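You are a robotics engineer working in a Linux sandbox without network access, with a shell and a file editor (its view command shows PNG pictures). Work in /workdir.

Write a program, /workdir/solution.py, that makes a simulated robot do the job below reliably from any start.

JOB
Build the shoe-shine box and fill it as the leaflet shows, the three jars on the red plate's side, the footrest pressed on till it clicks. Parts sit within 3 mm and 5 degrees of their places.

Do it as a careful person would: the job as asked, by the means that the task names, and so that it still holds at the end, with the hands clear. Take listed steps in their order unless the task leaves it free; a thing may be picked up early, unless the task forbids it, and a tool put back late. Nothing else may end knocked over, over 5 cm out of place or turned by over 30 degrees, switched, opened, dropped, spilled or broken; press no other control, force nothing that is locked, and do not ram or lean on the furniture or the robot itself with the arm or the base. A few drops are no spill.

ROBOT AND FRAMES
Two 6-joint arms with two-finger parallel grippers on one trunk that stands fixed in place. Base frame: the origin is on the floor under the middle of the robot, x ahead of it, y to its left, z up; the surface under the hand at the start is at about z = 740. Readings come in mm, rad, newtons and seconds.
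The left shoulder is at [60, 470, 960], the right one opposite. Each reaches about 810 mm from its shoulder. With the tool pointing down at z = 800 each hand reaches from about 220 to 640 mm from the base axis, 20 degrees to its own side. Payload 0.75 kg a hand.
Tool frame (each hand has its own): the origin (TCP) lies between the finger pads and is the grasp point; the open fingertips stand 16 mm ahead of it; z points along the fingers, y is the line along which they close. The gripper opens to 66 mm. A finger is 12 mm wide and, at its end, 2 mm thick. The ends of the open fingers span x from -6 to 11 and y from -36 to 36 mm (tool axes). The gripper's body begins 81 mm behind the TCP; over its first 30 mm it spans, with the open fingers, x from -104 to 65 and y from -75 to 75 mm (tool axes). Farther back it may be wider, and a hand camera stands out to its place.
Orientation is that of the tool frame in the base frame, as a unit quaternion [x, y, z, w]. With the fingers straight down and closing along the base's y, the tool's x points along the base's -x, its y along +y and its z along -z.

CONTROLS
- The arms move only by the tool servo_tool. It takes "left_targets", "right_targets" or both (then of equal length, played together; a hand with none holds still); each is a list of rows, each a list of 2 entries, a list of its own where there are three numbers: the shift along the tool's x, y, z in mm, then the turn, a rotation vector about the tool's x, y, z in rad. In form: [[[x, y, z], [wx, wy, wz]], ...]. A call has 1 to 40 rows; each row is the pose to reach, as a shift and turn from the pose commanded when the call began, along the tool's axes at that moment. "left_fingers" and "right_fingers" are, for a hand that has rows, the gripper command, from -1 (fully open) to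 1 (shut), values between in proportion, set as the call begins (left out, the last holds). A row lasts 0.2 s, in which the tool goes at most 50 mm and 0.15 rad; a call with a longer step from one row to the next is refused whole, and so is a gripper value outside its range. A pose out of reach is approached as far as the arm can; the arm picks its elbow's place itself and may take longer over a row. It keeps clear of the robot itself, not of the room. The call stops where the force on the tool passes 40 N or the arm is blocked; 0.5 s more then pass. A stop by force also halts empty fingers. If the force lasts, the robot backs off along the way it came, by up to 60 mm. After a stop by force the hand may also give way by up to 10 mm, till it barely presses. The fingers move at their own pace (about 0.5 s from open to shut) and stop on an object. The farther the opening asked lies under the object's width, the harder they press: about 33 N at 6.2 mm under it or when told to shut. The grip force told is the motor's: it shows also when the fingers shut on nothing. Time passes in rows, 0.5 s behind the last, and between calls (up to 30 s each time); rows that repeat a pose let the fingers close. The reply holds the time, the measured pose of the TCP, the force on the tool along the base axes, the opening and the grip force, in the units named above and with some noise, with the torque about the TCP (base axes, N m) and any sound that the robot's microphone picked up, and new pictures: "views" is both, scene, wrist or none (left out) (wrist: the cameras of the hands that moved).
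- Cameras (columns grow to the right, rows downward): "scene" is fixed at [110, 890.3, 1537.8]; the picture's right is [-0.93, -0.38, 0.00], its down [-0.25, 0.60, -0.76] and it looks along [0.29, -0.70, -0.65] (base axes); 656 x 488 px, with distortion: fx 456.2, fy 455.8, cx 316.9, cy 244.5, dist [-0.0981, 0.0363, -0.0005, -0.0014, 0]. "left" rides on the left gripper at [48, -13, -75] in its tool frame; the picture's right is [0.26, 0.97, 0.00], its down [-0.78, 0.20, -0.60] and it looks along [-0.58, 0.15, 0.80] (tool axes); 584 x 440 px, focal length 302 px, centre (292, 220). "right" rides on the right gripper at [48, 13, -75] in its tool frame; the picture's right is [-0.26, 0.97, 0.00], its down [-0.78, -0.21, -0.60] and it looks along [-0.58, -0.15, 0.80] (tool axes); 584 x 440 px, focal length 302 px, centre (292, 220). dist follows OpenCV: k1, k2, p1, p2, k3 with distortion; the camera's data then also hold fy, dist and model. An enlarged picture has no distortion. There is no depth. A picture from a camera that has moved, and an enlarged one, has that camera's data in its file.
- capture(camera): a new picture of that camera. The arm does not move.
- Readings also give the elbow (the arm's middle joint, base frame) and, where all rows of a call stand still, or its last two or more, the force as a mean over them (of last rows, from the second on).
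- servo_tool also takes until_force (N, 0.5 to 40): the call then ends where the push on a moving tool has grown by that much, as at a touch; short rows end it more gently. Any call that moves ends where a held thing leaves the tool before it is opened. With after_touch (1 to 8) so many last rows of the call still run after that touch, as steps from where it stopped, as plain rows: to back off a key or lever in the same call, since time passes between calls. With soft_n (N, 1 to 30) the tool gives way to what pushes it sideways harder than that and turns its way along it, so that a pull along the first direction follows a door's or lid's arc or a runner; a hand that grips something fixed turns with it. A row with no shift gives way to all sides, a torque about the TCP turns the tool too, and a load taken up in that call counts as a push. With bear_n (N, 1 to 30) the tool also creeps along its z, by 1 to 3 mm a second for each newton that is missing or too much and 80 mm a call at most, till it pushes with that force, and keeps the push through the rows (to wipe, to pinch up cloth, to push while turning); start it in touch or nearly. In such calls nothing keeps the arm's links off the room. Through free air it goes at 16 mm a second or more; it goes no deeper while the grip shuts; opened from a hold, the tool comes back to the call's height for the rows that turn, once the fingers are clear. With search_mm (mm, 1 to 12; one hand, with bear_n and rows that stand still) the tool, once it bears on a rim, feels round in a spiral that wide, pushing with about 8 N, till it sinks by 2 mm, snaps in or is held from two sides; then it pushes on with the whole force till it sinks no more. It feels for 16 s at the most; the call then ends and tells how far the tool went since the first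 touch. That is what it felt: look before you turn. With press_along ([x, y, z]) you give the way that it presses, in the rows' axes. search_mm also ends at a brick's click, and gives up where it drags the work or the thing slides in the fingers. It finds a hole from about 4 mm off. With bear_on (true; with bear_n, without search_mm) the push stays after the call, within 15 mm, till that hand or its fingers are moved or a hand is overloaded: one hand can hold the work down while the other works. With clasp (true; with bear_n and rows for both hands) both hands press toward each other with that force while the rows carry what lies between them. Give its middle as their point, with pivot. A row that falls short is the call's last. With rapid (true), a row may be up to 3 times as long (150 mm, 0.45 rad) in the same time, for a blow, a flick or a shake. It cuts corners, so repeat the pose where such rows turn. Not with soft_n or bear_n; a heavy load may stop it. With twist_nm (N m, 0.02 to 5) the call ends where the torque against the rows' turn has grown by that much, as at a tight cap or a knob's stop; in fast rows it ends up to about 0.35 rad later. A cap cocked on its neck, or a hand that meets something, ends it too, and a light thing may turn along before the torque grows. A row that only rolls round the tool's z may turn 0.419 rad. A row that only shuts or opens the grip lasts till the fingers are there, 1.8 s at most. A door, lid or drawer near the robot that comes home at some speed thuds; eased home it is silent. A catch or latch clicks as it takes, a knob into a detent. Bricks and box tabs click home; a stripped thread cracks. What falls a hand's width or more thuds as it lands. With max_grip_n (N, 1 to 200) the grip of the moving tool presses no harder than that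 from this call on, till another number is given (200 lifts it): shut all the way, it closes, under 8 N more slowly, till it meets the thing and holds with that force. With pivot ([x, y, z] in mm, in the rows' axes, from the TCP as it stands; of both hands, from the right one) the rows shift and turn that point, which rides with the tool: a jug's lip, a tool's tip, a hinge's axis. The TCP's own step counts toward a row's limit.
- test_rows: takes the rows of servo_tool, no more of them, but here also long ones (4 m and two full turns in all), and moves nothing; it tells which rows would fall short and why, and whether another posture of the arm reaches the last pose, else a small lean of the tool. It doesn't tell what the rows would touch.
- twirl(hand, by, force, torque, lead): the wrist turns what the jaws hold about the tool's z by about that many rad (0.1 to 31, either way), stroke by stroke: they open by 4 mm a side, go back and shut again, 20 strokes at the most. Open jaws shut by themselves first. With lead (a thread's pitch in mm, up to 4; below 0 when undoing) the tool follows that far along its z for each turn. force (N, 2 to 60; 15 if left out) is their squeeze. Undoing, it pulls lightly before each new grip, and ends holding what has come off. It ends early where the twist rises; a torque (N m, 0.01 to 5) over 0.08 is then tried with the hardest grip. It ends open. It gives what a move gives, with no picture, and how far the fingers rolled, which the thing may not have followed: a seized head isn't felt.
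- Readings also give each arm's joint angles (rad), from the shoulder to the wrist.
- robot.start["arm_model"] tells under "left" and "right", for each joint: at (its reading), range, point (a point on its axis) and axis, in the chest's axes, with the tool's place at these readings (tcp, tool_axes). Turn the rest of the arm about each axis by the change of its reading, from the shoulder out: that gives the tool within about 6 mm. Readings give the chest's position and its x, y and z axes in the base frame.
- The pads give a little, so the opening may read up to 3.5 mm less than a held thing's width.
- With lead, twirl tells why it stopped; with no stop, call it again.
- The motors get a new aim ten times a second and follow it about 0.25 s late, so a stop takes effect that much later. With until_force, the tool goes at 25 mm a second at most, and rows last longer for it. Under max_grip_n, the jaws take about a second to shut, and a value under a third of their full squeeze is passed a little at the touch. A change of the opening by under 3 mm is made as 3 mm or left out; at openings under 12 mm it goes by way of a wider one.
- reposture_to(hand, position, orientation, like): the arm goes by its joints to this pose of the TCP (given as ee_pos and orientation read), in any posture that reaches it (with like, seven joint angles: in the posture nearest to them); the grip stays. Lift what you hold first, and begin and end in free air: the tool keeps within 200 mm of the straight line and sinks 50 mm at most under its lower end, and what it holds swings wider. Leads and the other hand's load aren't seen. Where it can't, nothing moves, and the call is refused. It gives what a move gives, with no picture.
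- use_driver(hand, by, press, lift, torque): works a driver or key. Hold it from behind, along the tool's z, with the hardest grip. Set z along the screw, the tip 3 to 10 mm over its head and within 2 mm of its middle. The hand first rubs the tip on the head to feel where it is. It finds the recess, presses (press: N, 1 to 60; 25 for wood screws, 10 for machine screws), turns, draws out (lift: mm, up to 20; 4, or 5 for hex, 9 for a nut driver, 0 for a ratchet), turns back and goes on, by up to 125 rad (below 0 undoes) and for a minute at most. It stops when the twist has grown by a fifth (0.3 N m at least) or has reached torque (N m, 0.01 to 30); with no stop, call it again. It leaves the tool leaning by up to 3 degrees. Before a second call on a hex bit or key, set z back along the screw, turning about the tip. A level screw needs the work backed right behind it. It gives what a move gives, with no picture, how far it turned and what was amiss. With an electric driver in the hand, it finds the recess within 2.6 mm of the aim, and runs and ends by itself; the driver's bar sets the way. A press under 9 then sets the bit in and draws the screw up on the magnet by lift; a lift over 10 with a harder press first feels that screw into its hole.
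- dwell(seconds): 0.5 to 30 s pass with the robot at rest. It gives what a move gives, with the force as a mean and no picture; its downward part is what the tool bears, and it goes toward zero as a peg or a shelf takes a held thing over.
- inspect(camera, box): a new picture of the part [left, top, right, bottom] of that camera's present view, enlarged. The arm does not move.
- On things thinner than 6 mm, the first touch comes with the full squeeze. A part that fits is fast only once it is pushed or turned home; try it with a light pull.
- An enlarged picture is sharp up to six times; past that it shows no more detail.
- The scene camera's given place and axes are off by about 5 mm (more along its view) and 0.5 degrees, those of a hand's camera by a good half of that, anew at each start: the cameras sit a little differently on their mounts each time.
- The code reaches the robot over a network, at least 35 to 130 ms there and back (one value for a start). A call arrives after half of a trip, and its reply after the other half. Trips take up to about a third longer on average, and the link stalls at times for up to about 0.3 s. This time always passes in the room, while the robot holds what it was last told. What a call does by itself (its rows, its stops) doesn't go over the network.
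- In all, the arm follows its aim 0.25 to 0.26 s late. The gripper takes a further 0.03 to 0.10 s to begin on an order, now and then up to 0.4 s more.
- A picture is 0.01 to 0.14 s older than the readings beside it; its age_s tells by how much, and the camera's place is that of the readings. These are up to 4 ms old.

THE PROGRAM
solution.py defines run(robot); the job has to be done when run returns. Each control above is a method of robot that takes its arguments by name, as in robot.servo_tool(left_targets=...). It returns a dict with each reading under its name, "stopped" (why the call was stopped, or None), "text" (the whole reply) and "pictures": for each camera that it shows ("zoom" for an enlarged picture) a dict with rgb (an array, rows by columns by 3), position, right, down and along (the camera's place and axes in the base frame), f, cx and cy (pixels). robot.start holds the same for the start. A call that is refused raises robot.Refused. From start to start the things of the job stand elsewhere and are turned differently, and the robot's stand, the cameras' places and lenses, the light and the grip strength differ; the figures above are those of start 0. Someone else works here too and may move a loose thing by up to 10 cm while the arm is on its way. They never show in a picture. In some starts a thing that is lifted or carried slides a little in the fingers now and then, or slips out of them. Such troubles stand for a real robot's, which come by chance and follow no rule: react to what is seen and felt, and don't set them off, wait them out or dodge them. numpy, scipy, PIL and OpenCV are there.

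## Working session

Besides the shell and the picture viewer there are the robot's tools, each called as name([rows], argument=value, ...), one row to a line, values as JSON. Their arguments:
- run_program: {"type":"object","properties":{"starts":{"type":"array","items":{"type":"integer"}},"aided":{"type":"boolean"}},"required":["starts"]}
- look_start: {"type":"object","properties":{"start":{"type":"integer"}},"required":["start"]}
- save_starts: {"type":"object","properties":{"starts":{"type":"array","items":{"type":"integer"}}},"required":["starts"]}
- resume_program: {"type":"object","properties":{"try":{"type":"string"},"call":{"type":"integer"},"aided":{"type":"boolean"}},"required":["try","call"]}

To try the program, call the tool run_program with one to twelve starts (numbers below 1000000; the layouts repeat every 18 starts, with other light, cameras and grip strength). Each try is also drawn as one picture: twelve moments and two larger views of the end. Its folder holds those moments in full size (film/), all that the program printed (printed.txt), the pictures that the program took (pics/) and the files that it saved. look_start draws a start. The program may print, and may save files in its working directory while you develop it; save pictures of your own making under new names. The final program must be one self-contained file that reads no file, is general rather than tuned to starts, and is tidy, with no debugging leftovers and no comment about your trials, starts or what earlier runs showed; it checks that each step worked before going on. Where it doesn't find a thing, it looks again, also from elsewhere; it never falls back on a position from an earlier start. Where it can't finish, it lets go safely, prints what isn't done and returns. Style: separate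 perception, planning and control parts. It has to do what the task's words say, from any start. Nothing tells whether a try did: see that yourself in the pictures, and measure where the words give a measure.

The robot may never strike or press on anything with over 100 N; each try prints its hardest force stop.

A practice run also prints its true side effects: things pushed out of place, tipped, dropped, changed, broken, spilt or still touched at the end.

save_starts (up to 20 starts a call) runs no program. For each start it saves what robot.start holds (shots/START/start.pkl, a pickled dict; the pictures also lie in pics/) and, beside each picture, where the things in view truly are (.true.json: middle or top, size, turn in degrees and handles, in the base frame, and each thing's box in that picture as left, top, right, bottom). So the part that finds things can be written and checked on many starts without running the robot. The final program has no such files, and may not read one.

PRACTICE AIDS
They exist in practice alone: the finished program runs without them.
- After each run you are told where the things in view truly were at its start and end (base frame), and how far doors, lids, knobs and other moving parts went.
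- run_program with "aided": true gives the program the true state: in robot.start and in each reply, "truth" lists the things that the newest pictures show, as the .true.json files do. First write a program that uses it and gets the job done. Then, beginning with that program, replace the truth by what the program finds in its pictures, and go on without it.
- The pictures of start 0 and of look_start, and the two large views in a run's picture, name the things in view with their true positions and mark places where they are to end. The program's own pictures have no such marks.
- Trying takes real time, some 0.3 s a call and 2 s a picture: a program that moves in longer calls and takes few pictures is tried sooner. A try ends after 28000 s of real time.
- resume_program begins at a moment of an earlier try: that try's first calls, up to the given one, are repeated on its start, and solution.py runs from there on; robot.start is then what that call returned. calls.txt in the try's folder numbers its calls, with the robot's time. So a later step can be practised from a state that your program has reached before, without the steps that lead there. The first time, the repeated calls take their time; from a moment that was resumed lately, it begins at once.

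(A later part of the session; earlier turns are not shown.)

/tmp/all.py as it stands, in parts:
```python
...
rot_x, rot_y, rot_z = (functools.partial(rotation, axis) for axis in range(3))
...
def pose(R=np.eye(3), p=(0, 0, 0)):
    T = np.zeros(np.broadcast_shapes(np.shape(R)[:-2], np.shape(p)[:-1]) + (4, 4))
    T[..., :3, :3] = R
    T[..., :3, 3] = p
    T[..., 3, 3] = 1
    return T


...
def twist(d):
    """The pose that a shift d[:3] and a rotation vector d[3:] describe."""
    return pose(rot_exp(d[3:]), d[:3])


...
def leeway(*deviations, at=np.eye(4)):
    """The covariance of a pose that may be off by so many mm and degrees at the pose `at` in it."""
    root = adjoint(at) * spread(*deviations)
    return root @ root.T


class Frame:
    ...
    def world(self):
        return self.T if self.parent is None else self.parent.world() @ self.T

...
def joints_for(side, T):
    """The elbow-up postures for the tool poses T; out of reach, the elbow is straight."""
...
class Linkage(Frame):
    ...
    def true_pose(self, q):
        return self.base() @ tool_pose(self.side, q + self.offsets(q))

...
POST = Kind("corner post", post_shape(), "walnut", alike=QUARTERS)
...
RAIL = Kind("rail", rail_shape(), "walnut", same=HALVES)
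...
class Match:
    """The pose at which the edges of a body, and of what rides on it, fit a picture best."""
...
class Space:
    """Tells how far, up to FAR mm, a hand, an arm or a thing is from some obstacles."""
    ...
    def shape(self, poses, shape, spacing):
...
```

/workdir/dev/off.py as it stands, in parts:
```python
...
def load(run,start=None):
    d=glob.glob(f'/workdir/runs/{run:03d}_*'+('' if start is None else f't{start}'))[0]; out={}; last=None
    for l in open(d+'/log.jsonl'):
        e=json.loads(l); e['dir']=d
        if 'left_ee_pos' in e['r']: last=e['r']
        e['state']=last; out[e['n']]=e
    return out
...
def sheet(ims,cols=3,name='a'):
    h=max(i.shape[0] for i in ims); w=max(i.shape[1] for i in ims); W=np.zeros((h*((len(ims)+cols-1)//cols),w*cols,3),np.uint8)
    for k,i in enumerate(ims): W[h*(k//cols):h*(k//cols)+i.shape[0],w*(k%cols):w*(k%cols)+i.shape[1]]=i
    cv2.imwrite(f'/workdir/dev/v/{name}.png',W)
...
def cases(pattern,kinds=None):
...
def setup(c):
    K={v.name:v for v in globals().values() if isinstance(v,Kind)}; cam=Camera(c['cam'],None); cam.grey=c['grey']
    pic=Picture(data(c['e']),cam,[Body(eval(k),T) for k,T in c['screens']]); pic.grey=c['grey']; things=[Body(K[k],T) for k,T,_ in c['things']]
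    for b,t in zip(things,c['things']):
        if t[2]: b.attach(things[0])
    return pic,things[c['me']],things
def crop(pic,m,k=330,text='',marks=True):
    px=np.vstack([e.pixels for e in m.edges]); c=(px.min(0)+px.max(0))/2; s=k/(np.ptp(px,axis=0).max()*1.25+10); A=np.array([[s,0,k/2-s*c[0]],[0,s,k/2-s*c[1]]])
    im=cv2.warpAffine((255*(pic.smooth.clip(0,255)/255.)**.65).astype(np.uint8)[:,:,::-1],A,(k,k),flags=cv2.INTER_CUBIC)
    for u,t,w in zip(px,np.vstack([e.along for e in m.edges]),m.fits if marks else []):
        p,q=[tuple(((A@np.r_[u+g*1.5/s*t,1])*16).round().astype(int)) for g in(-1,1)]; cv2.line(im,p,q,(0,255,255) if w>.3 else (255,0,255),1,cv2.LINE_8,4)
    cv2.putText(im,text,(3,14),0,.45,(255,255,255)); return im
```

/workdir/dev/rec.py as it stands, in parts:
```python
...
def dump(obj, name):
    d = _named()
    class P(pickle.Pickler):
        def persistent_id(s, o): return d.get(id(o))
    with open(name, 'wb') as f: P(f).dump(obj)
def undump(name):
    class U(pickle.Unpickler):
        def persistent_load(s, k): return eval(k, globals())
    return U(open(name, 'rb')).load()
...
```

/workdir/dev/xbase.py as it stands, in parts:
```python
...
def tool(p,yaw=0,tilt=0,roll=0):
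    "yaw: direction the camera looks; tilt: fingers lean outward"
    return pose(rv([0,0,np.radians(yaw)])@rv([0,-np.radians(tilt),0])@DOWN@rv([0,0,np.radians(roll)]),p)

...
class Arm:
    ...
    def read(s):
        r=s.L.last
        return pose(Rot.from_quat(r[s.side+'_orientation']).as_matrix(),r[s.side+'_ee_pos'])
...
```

```bash
cd /workdir && cat > dev/turn.py <<'E'
exec(open('/workdir/dev/off.py').read())
from scipy.spatial import cKDTree
part=int(sys.argv[1]); out=[]
def telling(kind,pts):
    tree=cKDTree(kind.shape.points); return np.max([tree.query(pts@rot_z(a).T)[0] for a in kind.alike],axis=0)>1.5
for i,c in enumerate(cases('026_*',['post','panel','foot'])):
    if i%2!=part or c['things'][c['me']][2]: continue
    if c['held'] and i%6>1: continue
    pic,b,things=setup(c); m=Match(b,pic,c['doubt'],things)
    if m.support<.45: continue
    ev=[];old=[]
    for a in b.kind.alike:
        k=Match(b,pic,leeway(.3,.3,.3,.3,.3,.3),things,m.T@pose(rot_z(a)))
        if not k.count: ev.append((0,0)); old.append(0); continue
        t=telling(b.kind,np.vstack([e.points for e in k.edges])); ev.append((k.fits[t].sum(),t.sum())); old.append(k.support)
    out.append((c['id'],c['kind'],c['held'],c['zoom'],np.array(ev),old))
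pickle.dump(out,open('/tmp/turn_%d.pkl'%part,'wb'))
E
time (for p in 0 1; do OMP_NUM_THREADS=1 python3 dev/turn.py $p & done; wait); cat > /tmp/a.py <<'E'
import pickle,numpy as np
np.set_printoptions(suppress=True,precision=1,linewidth=200)
R=pickle.load(open('/tmp/turn_0.pkl','rb'))+pickle.load(open('/tmp/turn_1.pkl','rb'))
for k in ('corner post','long panel','short panel','footrest'):
  for held in (0,1):
    S=[r for r in R if r[1]==k and r[2]==held and not r[0].startswith('20')]
    if not S: continue
    for off in (.15,.25,.35):
        d=np.array([(lambda e:e[0]-e[1:].max())(r[4][:,0]-off*r[4][:,1]) for r in S]); print(k,held,off,len(S),np.percentile(d,[0,5,25,50,90]))
for r in sorted(R):
    if r[0].startswith('20'): print(r[0],r[1],r[4].ravel(),np.round(r[5],2).tolist())
E
python3 /tmp/a.py
```

```text
corner post 0 0.15 33 [-1.3  3.1  7.5 10.6 14.4]
corner post 0 0.25 33 [-0.3  3.2  7.4 10.  14.3]
corner post 0 0.35 33 [ 0.7  3.3  7.1 10.2 15.2]
corner post 1 0.15 23 [ 2.7  3.9  4.6  8.8 20. ]
corner post 1 0.25 23 [ 1.9  2.8  5.6  8.5 18.3]
corner post 1 0.35 23 [ 1.1  1.6  4.2 10.4 16.4]
long panel 0 0.15 17 [-7.5 -4.1  4.2  7.  26.4]
long panel 0 0.25 17 [-5.2 -1.8  6.7 10.7 24.2]
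long panel 0 0.35 17 [-2.9  0.5  9.2 14.4 22. ]
long panel 1 0.15 19 [ 1.6  2.8  7.8  9.4 21.7]
long panel 1 0.25 19 [ 4.5  6.3  8.6 14.1 20.3]
long panel 1 0.35 19 [ 4.2  6.4  9.6 14.9 22.2]
short panel 0 0.15 12 [ 1.1  4.3  8.1 11.  13.3]
short panel 0 0.25 12 [ 2.   5.4  9.6 12.1 13.5]
short panel 0 0.35 12 [ 2.9  6.4 10.1 12.3 14.9]
short panel 1 0.15 15 [-2.2  1.4  5.3  8.9 20. ]
short panel 1 0.25 15 [ 1.6  3.6  8.5 10.3 18.9]
short panel 1 0.35 15 [ 5.4  5.9 11.1 11.8 16.5]
footrest 0 0.15 4 [128.9 129.6 132.3 137.1 144.5]
footrest 0 0.25 4 [130.2 130.9 133.8 138.8 146.3]
footrest 0 0.35 4 [131.5 132.2 135.2 140.5 148. ]
20:339 long panel [19.9 41.   0.6 11. ] [0.66, 0.7]
20:341 long panel [13.2 41.   6.8  7. ] [0.62, 0.83]
20:343 long panel [ 5.  40.   6.9  8. ] [0.5, 0.75]
20:346 long panel [23.5 43.   2.5 11. ] [0.67, 0.71]
20:348 long panel [ 8.6 37.   7.5  9. ] [0.6, 0.82]
20:350 long panel [ 6.3 41.   6.9  8. ] [0.51, 0.75]
20:353 long panel [22.8 43.   2.3 12. ] [0.66, 0.7]
20:355 long panel [ 8.3 37.   7.7  9. ] [0.59, 0.82]
20:357 long panel [ 5.2 43.   5.8  6. ] [0.49, 0.74]
20:359 long panel [24.5 43.   2.3 11. ] [0.67, 0.71]
20:361 long panel [ 8.9 39.   8.7 10. ] [0.6, 0.83]
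20:363 long panel [ 6.4 44.   7.1  8. ] [0.51, 0.76]
20:365 long panel [20.4 41.   1.6 12. ] [0.65, 0.69]
20:367 long panel [ 8.8 38.   6.8  8. ] [0.59, 0.82]
20:369 long panel [ 5.5 41.   4.9  6. ] [0.5, 0.75]
20:372 long panel [23.2 43.   2.3 12. ] [0.65, 0.7]
20:374 long panel [ 9.1 37.   6.8  8. ] [0.59, 0.82]
20:376 long panel [ 7.5 42.   6.7  7. ] [0.51, 0.76]
real	0m6.500s
user	0m11.340s
sys	0m0.282s
```

```bash
cd /workdir && awk -F'[][]' '$2>=566 && $2<=790' runs/026_start23/say.txt | sed 's/ \+/ /g' | cut -c1-190 | head -75
```

```text
[577] place
[587] hover 0 [ 0.1 -0.7 -0.4 0.1 -0.8 -0.3] aside [0. 0. 0. 0.] lean [0.3 1.4 2. 7.1]
[590] at [0.9 0.7 5.7 0.8 6.1 6.2]
[591] rail [ 2.1 1.4 -1.4 1.6 6.6 9.7] [ 4.7 -2.7 12.3] hand [ 22.2 1.2 31.1 0. 158.6 1. ]
[595] hover 3 [-0.1 0.3 -0.5 -0.1 0.4 0.1] aside [0. 0. 0. 0.] lean [0.3 1.4 2. 7.1]
[598] at [1. 1.4 5.9 0.9 6.6 5.4]
[599] rail [ 1.9 1.6 -1.9 1.4 7. 9.4] [ 8.5 -1.8 13. ] hand [ 20.9 1.3 32.7 0.2 154.2 0.9]
[600] hover 0 [ 0.5 -0.1 0.3 0.5 -0.4 0.6] aside [-0. 0. -0. 0.] lean [0.3 1.4 2. 7.1]
[601] at [0.3 1.9 5.9 0.2 6.9 5.7]
[602] rail [ 1.2 1.7 -0.5 0.8 7.3 9.3] [-12.6 4.4 4.1] hand [ 19.6 1.2 33.7 0.5 150.5 1. ]
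[605] hover 0 [ 0.2 0.2 -0.8 0.2 -0.4 -0.5] aside [ 0. -0. 0. -0.3] lean [0.3 1.4 2. 7.1]
[608] at [1.5 1.4 5.9 1.4 6.4 6.4]
[609] rail [ 2.4 1.8 -1.2 2. 6.6 9.5] [ 0.3 -0.2 8.4] hand [ 18.1 1.1 34.8 0.2 146.7 1. ]
[611] hover 1 [0.5 0.4 1.2 0.5 0.4 1.1] aside [0. 0. 0.4 0.5] lean [0.3 1.4 2. 7.1]
[614] at [1.9 1.4 5.5 1.8 7.6 5.6]
[615] rail [ 2.9 1.9 -0.4 2.5 7.7 9.9] [3.7 0.4 9.6] hand [ 16.9 1.2 35.3 -0. 143. 1.1]
[617] hover 1 [ 0.3 -1.4 -1. 0.2 -0.9 -0.6] aside [-0. -0. -0.9 -0.2] lean [0.3 1.4 2. 7.1]
[619] at [1.8 1.5 5.6 1.7 6.8 6. ]
[620] rail [ 2.8 1.9 -1.2 2.3 6.6 9.5] [-4.9 1.7 8. ] hand [ 15.2 1.3 36.1 -0.2 139.2 0.8]
[629] hover 6 [-0.1 0.8 8.3 -0.2 0.2 14.8] aside [ 0. -0. 1. -0.6] lean [0.3 1.4 2. 7.1]
[632] at [ 2.3 2.8 12. 2.1 7.3 18.8]
[633] rail [ 2.9 3.3 16.9 2.9 6.4 19. ] [-7. 3.2 4.3] hand [ 19.4 -0.1 34.2 0.6 141.1 1.3]
[640] hover 6 [-3.1 0.7 -3.5 -3.1 1.1 -2.3] aside [-0.4 1.4 -0.4 1.4] lean [0.3 1.4 7.5 3.5]
[643] at [ 2.2 1.4 7.3 2.2 4. 10.2]
[644] rail [ 2.5 1.4 0.8 2. 3.8 12.4] [-23.9 6.7 2.5] hand [ 18.1 -0.1 35.7 0.5 137.9 1.2]
[651] hover 6 [-10.6 3.7 2.7 -10.6 3.5 5.2] aside [0. 0. 0. 0.] lean [0.3 1.4 7.5 3.5]
[654] at [-5.2 4. 9.6 -5.3 6.4 13.4]
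[655] rail [-4.2 4.1 13.2 -4.2 5. 12.9] [-7.6 2.6 3.8] hand [ 19.2 0. 34.9 0.2 139.4 1.1]
[662] hover 6 [ 1.6 -2.9 8.5 1.4 -3.5 16.5] aside [0. 0. 0. 0.] lean [0.3 1.4 7.5 3.4]
[665] at [ 0.9 4.8 12. 0.9 7.3 15.7]
[666] rail [ 0.7 5. 16.9 0.6 6.7 12. ] [-26.1 8.6 5.5] hand [ 19.9 0. 34.4 -0.1 142.6 0.9]
[675] hover 6 [-1.5 0.4 7. -1.5 -0. 7.1] aside [ 0. -0.3 0. -0.3] lean [1.7 1.8 7.5 3.5]
[678] at [2.4 2.5 8.5 2.4 3.6 8.6]
[679] rail [ 3. 3.3 -0.4 2.4 6.5 12.5] [-23.2 7.1 2.5] hand [ 19.5 1.6 36. -1. 137.6 0.5]
[686] hover 6 [-11.7 5.9 11.1 -11.7 5.3 14.1] aside [0. 0. 0. 0.] lean [1.7 1.8 7.5 3.5]
[689] at [-0.6 1.8 9.2 -0.9 4.3 18.2]
[690] rail [-0.7 2.5 16.2 -0.7 4.9 16. ] [-5. 1.1 5.2] hand [ 21.4 1.7 34.7 -0.9 141. 0.7]
[697] hover 6 [-4.6 4. 12.5 -4.6 2. 14.3] aside [0. 0. 0. 0.] lean [1.5 1.4 7.5 3.4]
[700] at [ 3. -0.9 6.8 2.9 2.9 11.3]
[701] rail [ 2.2 -0.4 9.8 2.1 3.2 10.1] [-15.9 5.1 6.1] hand [ 22.3 2. 34.4 -1. 142.5 0.7]
[710] hover 6 [-7.1 -1.2 9.9 -7.2 0.6 7. ] aside [ 0. -0.3 0. -0.3] lean [1.5 1.2 7.4 3.4]
[713] at [-1.1 0.3 17.3 -1.2 4.7 15.9]
[714] rail [-1.5 -0.1 20.3 -1.7 5.5 15.2] [-27.7 8.5 4.5] hand [ 23.9 0.6 34.5 0.2 144. 0.7]
[721] hover 6 [-6. -3.2 4.2 -6.1 -0.5 0.4] aside [0.4 0.5 0.4 0.5] lean [1.5 1.2 7.4 3.4]
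[724] at [ 8.7 -5.1 5.9 8.6 1. 10.3]
[725] rail [ 8.5 -4.6 9.6 8.4 1. 10.4] [-6.2 2.3 14.6] hand [ 25. 0.8 33.4 0. 145.3 0.7]
[732] hover 6 [-11.1 1.8 7.1 -11.4 4.8 -0.6] aside [-0.9 -0.2 -0.9 -0.2] lean [1.5 0.9 7.4 3.4]
[733] at [ 4.2 -1.8 3. 4.1 2.9 2.2]
[734] rail [ 6.7 -2.5 9.5 6.4 0.5 -0.3] [-1.8 2.6 15.4] hand [ 26. 0.8 31.7 -0.1 148.7 0.9]
[741] hover 6 [-10.1 1.3 0.8 -10.4 2.6 -9.1] aside [0. 0. 0. 0.] lean [1.5 0.9 7.4 3.4]
[742] at [-0.5 -0.1 8.1 -0.6 3.4 4.8]
[743] rail [2.2 1. 7.3 2.2 3. 6.4] [ 7.7 -2.7 -0.8] hand [ 25.7 0.7 31.7 -0.2 147.9 1. ]
[744] at [ 0.5 0.6 0.5 0.4 2.5 -4.7]
[745] rail [ 0.8 0.8 -2.3 0.8 2.4 -1.9] [-17.7 9.5 21.2] hand [ 25.4 0.8 31.6 -0.3 146. 0.9]
[749] left True 1.9 mm 0.4 deg
[749] CHECKPOINT rail[ 0.7 1. -0.3 -0.1 0. -0. ] cpu 115 t=1187
[749] pick rail left [-31.64 0. 19.23 3.11 -0. 0.41]
[756] ! servo_tool stopped in row 8 (left hand): the force on the tool passed its limit at 58 N (the readings are from after the stop); the commanded pose is now the measured one {}
[764] place
[780] hover 6 [-0.7 0.9 -0.4 -0.7 1.6 -1.3] aside [0. 0. 0. 0.] lean [-0.4 0.5 -0.1 -0.2]
[781] at [-1.9 0.2 -1.5 -1.9 2. -2.5]
[782] rail [-0.5 0.7 0.3 -0.5 1.2 0.3] [-7.1 8.3 16.3] hand [ 26.4 0.7 23.2 177.2 1.1 19.8]
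[786] left True 0.5 mm 0.6 deg
[786] CHECKPOINT rail[0.1 0.5 0. 0.1 0. 0.3] cpu 119 t=1245
[786] pick brown jar right [-5.54 -9.6 62.3 -2.25 -1.3 -0.93]
[790] SETBACK the brown jar is not where it was
```

```bash
cd /workdir && cat > dev/calls.py <<'E'
import json,glob,sys,numpy as np
np.set_printoptions(suppress=True,precision=2,linewidth=200)
f=glob.glob('/workdir/runs/%03d_*t%s/log.jsonl'%(int(sys.argv[1]),sys.argv[2]))[0]
for l in open(f):
    x=json.loads(l); r=x['r']
    if int(sys.argv[3])<=x['n']<=int(sys.argv[4]):
        s='left' if 'left_targets' in x['kw'] or 'left' in x['kw'].values() else 'right'
        if x['call'] in('capture','inspect'): print(x['n'],x['call'],s); continue
        print(x['n'],x['call'][:5],s[0],len(x['kw'].get(s+'_targets',[])),x['kw'].get(s+'_fingers',''),np.round(r[s+'_ee_pos'],1),np.delete(r[s+'_joint angles'],2),'gap',r[s+'_finger_gap'],'F',np.round(r[s+'_ft_force']),r.get('heard') or '',(r.get('stopped') or '')[:70])
E
python3 dev/calls.py 26 23 744 764; python3 dev/show.py 0.62 4 26:23:743r 748r 752r 754r 759r 763r 766r 785r
```

```text
744 servo l 5  [504.8 262.1 819. ] [0.32 1.1  0.68 0.31 1.9  0.43] gap 27.0 F [-18.  10.  21.]  
745 inspect right
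746 servo l 2  [504.2 262.3 823.2] [0.32 1.1  0.66 0.32 1.92 0.44] gap 27.0 F [-17.   7.  -0.]  
747 servo l 3 -0.242 [503.6 260.7 823.2] [0.32 1.1  0.66 0.32 1.93 0.45] gap 40.9 F [-7.  3.  1.]  
748 servo l 9  [514.5 265.7 875.1] [0.3  1.12 0.45 0.34 2.1  0.48] gap 40.9 F [12. -5. -2.]  
749 inspect right
750 servo r 16  [ 332.8 -450.1 1031.8] [ 0.07 -0.28  1.96 -0.    1.46  0.08] gap 65.7 F [8. 1. 1.]  
751 servo l 23  [280.3 300.9 849.8] [ 0.77  0.09  2.25 -0.2   0.94 -0.9 ] gap 40.9 F [ 6. -6. -2.]  
752 capture left
753 servo l 4  [281.  319.4 784.1] [ 0.73  0.27  2.31 -0.27  0.74 -0.83] gap 40.9 F [ 2. -2.  4.]  
754 capture left
755 servo l 4  [292.5 319.8 779.6] [ 0.71  0.28  2.32 -0.31  0.67 -0.82] gap 40.9 F [ 2. -3.  1.]  
756 servo l 8  [284.1 329.5 755.1] [ 0.71  0.36  2.33 -0.35  0.63 -0.74] gap 40.5 F [-1. -0.  6.]  stopped in row 8 (left hand): the force on the tool passed its limit a
757 repos l 0  [291.1 323.8 755.8] [ 0.71  0.39  2.28 -0.33  0.68 -0.73] gap 37.4 F [-5.  4.  3.]  
758 capture left
759 servo l 4  [290.9 330.  755.1] [ 0.69  0.36  2.33 -0.36  0.6  -0.8 ] gap 37.4 F [ 5. -5. -5.]  
760 servo l 2  [290.9 331.1 756.3] [ 0.69  0.35  2.34 -0.36  0.59 -0.8 ] gap 37.4 F [ 5. -6. -5.]  
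761 servo l 3  [290.7 331.2 756.3] [ 0.69  0.35  2.34 -0.36  0.59 -0.8 ] gap 37.4 F [ 4. -4. -6.]  
762 servo l 3 1.0 [290.4 331.1 756.4] [ 0.69  0.35  2.35 -0.36  0.59 -0.81] gap 27.0 F [ 2. -2. -0.]  
763 servo l 8  [307.4 314.9 808.2] [ 0.68  0.23  2.25 -0.26  0.8  -0.89] gap 27.0 F [-1. -0. -7.]  
764 capture left
```

View /workdir/dev/v/a.png

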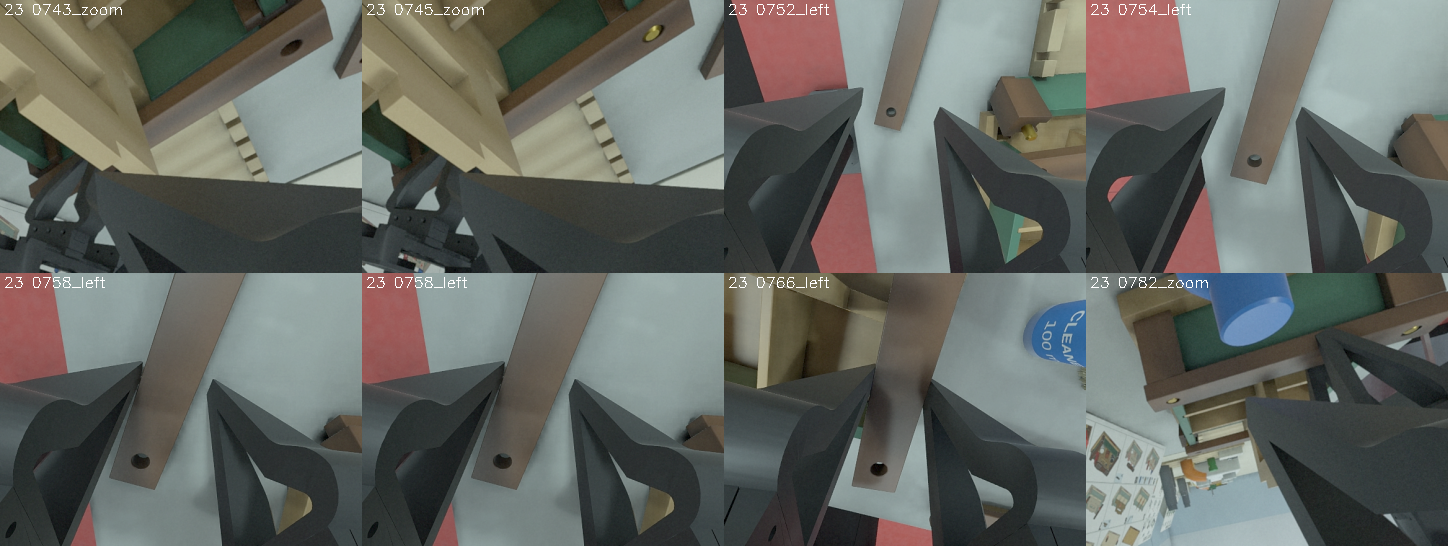

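```bash
cd /workdir && ls runs/026_start23/p0[67]*.png | sed 's/.*p0//' | tr '\n' ' ' | cut -c1-700; python3 dev/show.py 0.85 3 26:23:591r 633r 714r 743r 749r 752r
```

```text
602_zoom.png 604_zoom.png 609_zoom.png 615_zoom.png 620_zoom.png 622_zoom.png 633_zoom.png 644_zoom.png 655_zoom.png 666_zoom.png 668_zoom.png 679_zoom.png 690_zoom.png 701_zoom.png 703_zoom.png 714_zoom.png 725_zoom.png 734_zoom.png 743_zoom.png 745_zoom.png 749_zoom.png 752_left.png 754_left.png 758_left.png 764_left.png 766_left.png 768_zoom.png 771_zoom.png 773_zoom.png 782_zoom.png 786_zoom.png 790_right.png 794_left.png 796_left.png 798_left.png 
```

View /workdir/dev/v/a.png

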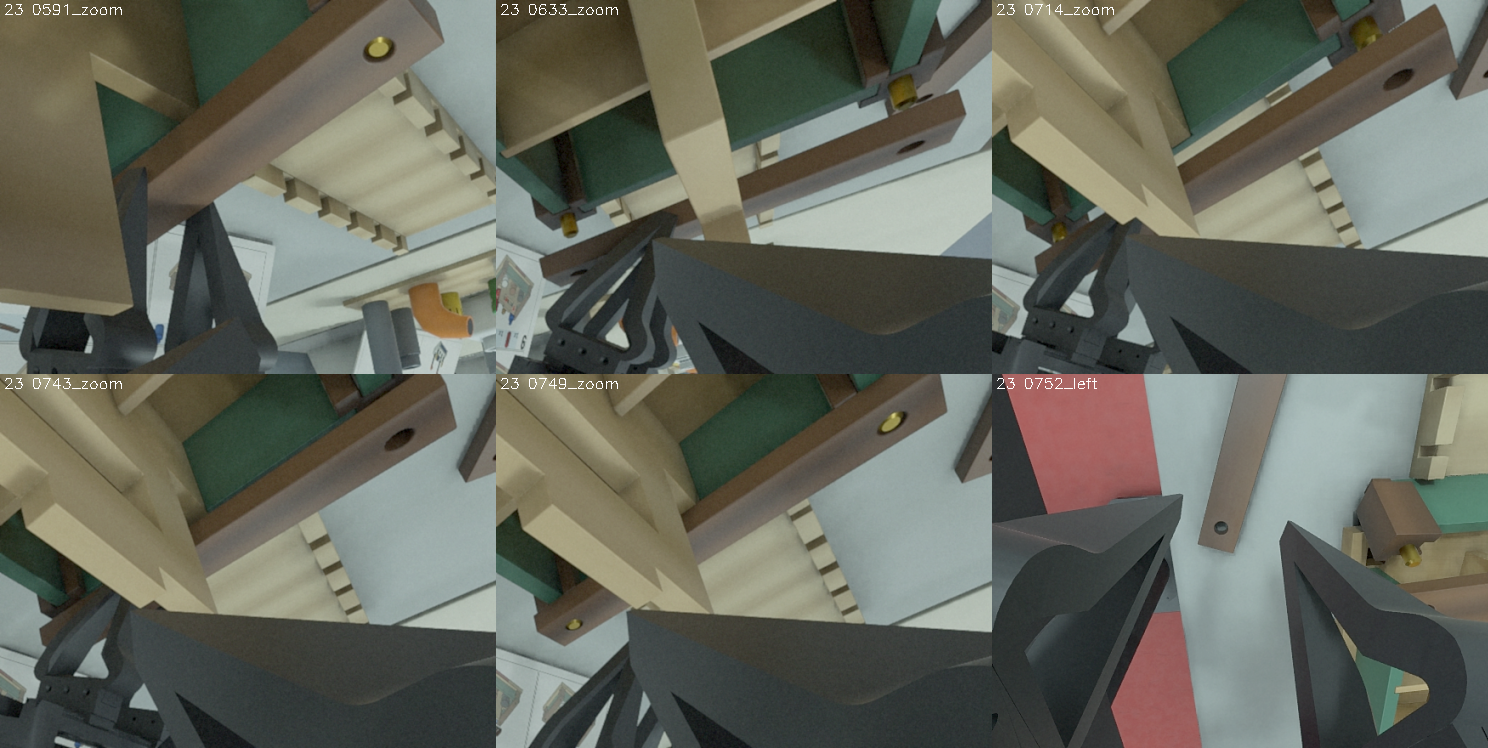

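```bash
cd /workdir && cat > /tmp/a.py <<'E'
exec(open('/workdir/dev/off.py').read())
REC=None
M=undump('/workdir/runs/026_start23/ck0749.pkl'); L=load(26,23)
for n,arm in ((750,M.arms[1]),(751,M.arms[0])):
    rows=np.array(L[n]['kw'][arm.side+'_targets']).reshape(-1,6); q=np.array([arm.q]+[joints_for(arm.side,arm.command@twist(r)) for r in rows])
    sp=Space(M.scene.things); sp.FAR=60
    print(n,'dt',L[n]['r']['t']-L[n-1]['state']['t'],len(rows))
    for k,(qq,r) in enumerate(zip(q,sp.arm(arm,q))):
        T=arm.tool.true_pose(qq); print(k,qq,T[:3,3].round(),T[:3,2].round(2),'room %.0f'%r)
        if n==750 and k>5: break
print([(b.kind.name,b.world()[:3,3].round()) for b in M.scene.things if b.parent is not None and b.kind in(RAIL,POST)])
E
python3 /tmp/a.py
```

```text
750 dt 4.400000000000091 16
0 [ 0.87  0.86  0.63  0.11  1.06 -0.18] [478.  65. 969.] [ 0.28  0.49 -0.83] room 54
1 [ 0.87  0.82  0.63  0.11  1.05 -0.18] [ 478.   66. 1002.] [ 0.31  0.52 -0.79] room 54
2 [ 0.82  0.74  0.72  0.11  1.08 -0.16] [ 495.   25. 1012.] [ 0.32  0.47 -0.82] room 54
3 [ 0.76  0.66  0.82  0.1   1.11 -0.14] [ 507.  -17. 1022.] [ 0.33  0.42 -0.85] room 54
4 [ 0.7   0.58  0.91  0.09  1.14 -0.13] [ 515.  -60. 1030.] [ 0.33  0.37 -0.87] room 54
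5 [ 0.64  0.49  1.01  0.08  1.16 -0.11] [ 517. -103. 1038.] [ 0.32  0.32 -0.89] room 54
6 [ 0.59  0.41  1.11  0.07  1.19 -0.09] [ 516. -146. 1044.] [ 0.31  0.28 -0.91] room 54
751 dt 5.2999999999999545 23
0 [0.31 1.12 0.45 0.34 2.1  0.48] [512. 268. 872.] [-0.56 -0.04 -0.83] room 28
1 [0.3  1.24 0.26 0.37 2.21 0.53] [512. 267. 862.] [-0.6  -0.04 -0.8 ] room 27
2 [0.31 1.24 0.42 0.36 2.14 0.5 ] [498. 271. 823.] [-0.66 -0.02 -0.75] room 0
3 [0.33 1.16 0.5  0.34 2.06 0.41] [502. 260. 839.] [-0.6  -0.02 -0.8 ] room 6
4 [0.35 1.07 0.59 0.32 1.98 0.33] [505. 249. 854.] [-0.54 -0.03 -0.84] room 17
5 [0.37 0.99 0.67 0.31 1.9  0.24] [506. 240. 871.] [-0.47 -0.04 -0.88] room 16
6 [0.39 0.91 0.75 0.29 1.82 0.15] [506. 231. 888.] [-0.4  -0.04 -0.92] room 14
7 [0.41 0.82 0.84 0.27 1.74 0.06] [504. 223. 905.] [-0.32 -0.06 -0.94] room 12
8 [ 0.43  0.74  0.92  0.25  1.66 -0.02] [501. 216. 922.] [-0.25 -0.07 -0.97] room 23
9 [ 0.45  0.65  1.01  0.24  1.58 -0.11] [497. 210. 939.] [-0.17 -0.09 -0.98] room 31
10 [ 0.47  0.57  1.09  0.22  1.5  -0.2 ] [492. 205. 956.] [-0.1  -0.1  -0.99] room 47
11 [ 0.49  0.48  1.18  0.2   1.42 -0.29] [485. 201. 972.] [-0.02 -0.13 -0.99] room 54
12 [ 0.51  0.4   1.26  0.18  1.34 -0.37] [477. 198. 989.] [ 0.05 -0.15 -0.99] room 54
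13 [ 0.53  0.31  1.34  0.17  1.26 -0.46] [ 468.  195. 1005.] [ 0.13 -0.18 -0.98] room 54
14 [ 0.55  0.23  1.43  0.15  1.18 -0.55] [ 458.  194. 1020.] [ 0.2  -0.2  -0.96] room 54
15 [ 0.58  0.21  1.53  0.11  1.16 -0.6 ] [439. 202. 996.] [ 0.18 -0.15 -0.97] room 54
16 [ 0.61  0.19  1.63  0.06  1.13 -0.64] [420. 211. 973.] [ 0.15 -0.09 -0.98] room 54
17 [ 0.63  0.16  1.73  0.02  1.1  -0.69] [399. 221. 951.] [ 0.13 -0.03 -0.99] room 52
18 [ 0.66  0.14  1.84 -0.02  1.07 -0.74] [377. 234. 930.] [ 0.12  0.02 -0.99] room 53
19 [ 0.69  0.12  1.94 -0.07  1.04 -0.78] [355. 249. 911.] [ 0.1   0.08 -0.99] room 54
20 [ 0.71  0.1   2.04 -0.11  1.01 -0.83] [333. 265. 894.] [ 0.09  0.14 -0.99] room 54
21 [ 0.74  0.08  2.14 -0.15  0.98 -0.88] [311. 283. 878.] [ 0.09  0.19 -0.98] room 44
22 [ 0.77  0.05  2.25 -0.2   0.96 -0.93] [288. 303. 863.] [ 0.08  0.24 -0.97] room 47
23 [ 0.77  0.05  2.25 -0.2   0.96 -0.93] [288. 303. 863.] [ 0.08  0.24 -0.97] room 47
[('rail', array([464., 263., 806.])), ('corner post', array([546., 271., 756.])), ('corner post', array([559.,  21., 758.])), ('corner post', array([387., 258., 760.])), ('corner post', array([402.,   8., 760.]))]
```

```bash
cd /workdir && ls runs/026_start25/p1[23]*.png | sed 's/.*p1/1/; s/.png//' | tail -62 | tr '\n' ' '; python3 dev/show.py 0.64 4 26:25:1274r 1276r 1279r 1297r 1299r 1301r 1303r 1308r 1310r 1314r 1327r 1329r
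```

```text
1222_zoom 1224_zoom 1226_zoom 1233_zoom 1237_zoom 1239_zoom 1242_right 1244_right 1247_right 1251_right 1253_right 1255_zoom 1257_zoom 1259_zoom 1261_zoom 1264_zoom 1268_zoom 1270_zoom 1274_right 1276_right 1279_right 1286_left 1288_left 1290_left 1292_left 1296_right 1298_right 1300_right 1302_right 1305_right 1307_right 1310_right 1317_left 1319_left 1321_left 1323_left 1327_right 1329_right 1331_right 1333_right 1336_left 1338_left 1340_left 1342_left 1344_left 1346_left 1348_left 1350_left 1352_left 1354_left 1356_left 1359_right 1361_right 1363_right 1365_right 1367_right 1369_right 1371_right 1373_right 1375_right 1377_right 1379_right 
```

View /workdir/dev/v/a.png

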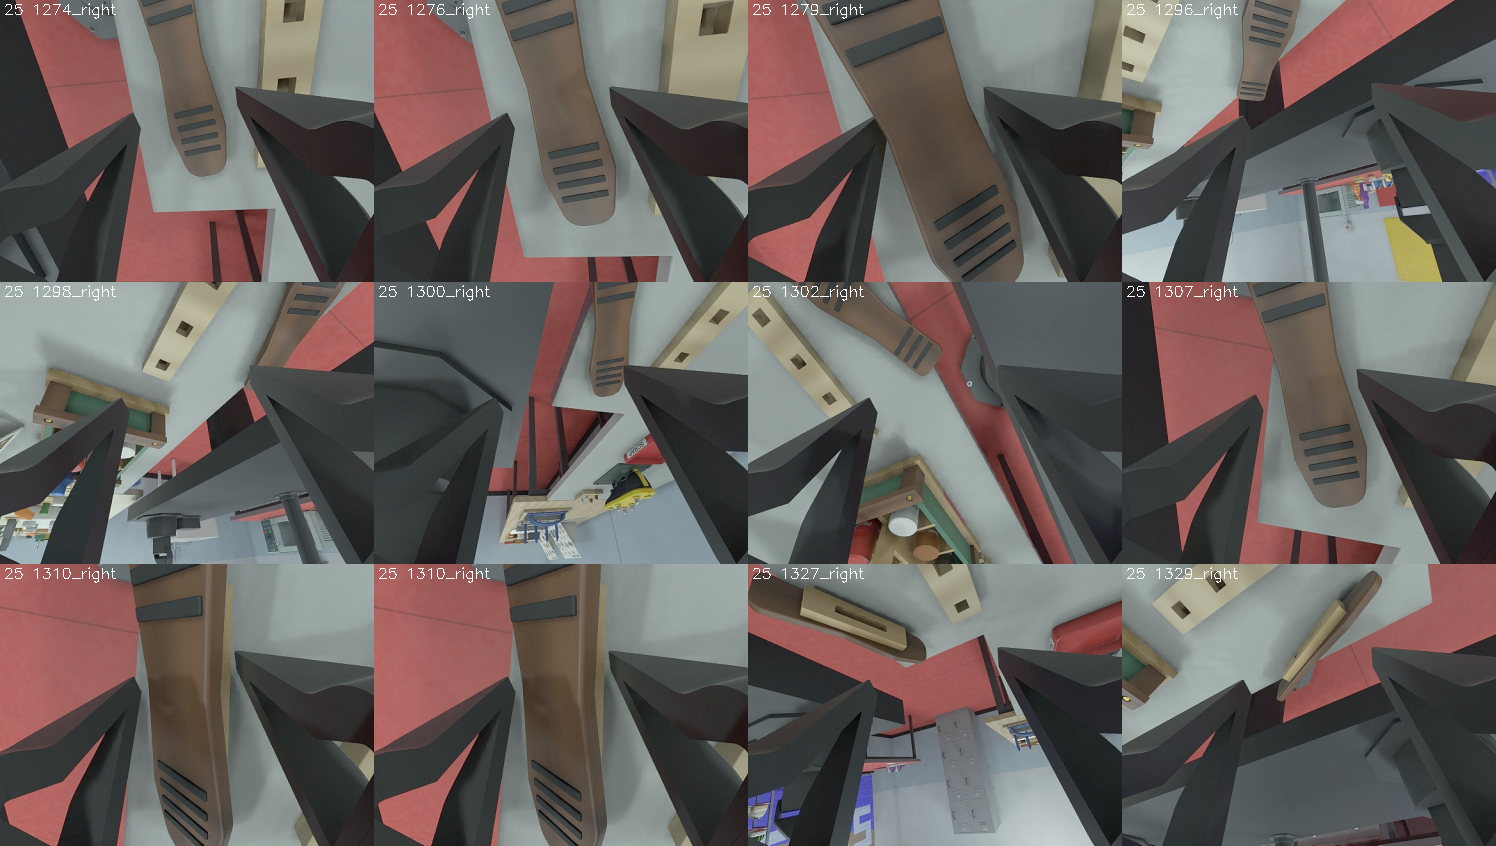

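```bash
cd /workdir && python3 dev/show.py 1.25 2 26:25:1327r@140,90,300 1329r@330,110,300 1331r 1359r; grep -h -A12 -i "footrest" shots/0/pics/000_scene.true.json | tr -d ' \n' | cut -c1-600
```

```text
(no output)
```

View /workdir/dev/v/a.png

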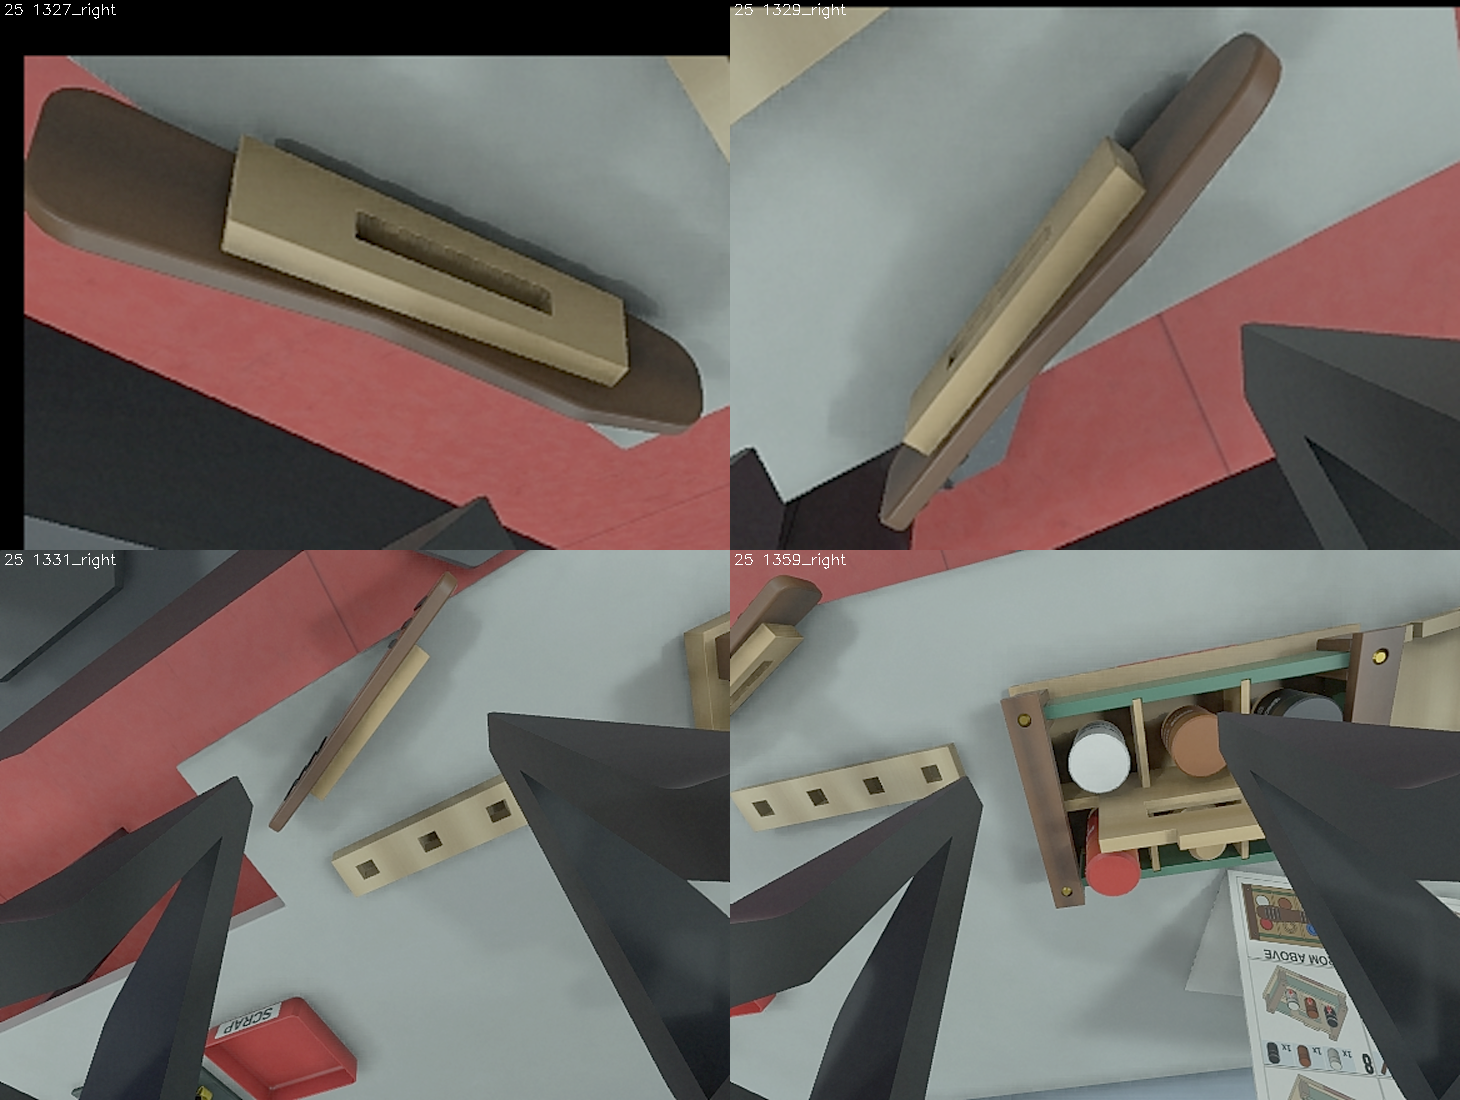

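```bash
cd /workdir && cat > /tmp/a.py <<'E'
exec(open('/workdir/dev/off.py').read())
ims=[]; seen={}
for c in cases('026_*2[57]',['brush','can','bottle']):
    k=(c['kind'],c['zoom']); seen[k]=seen.get(k,0)+1
    if seen[k] in ((1,4,9) if c['zoom'] else (1,4)):
        pic,b,things=setup(c); m=Match(b,pic,c['doubt']+(c['slack'] if c['slack'] is not None else 0),things)
        if m.count: ims.append(crop(pic,m,260,'%s %.2f n%d'%(c['id'],m.support,m.count)))
sheet(ims,5)
E
python3 /tmp/a.py
```

```text
(no output)
```

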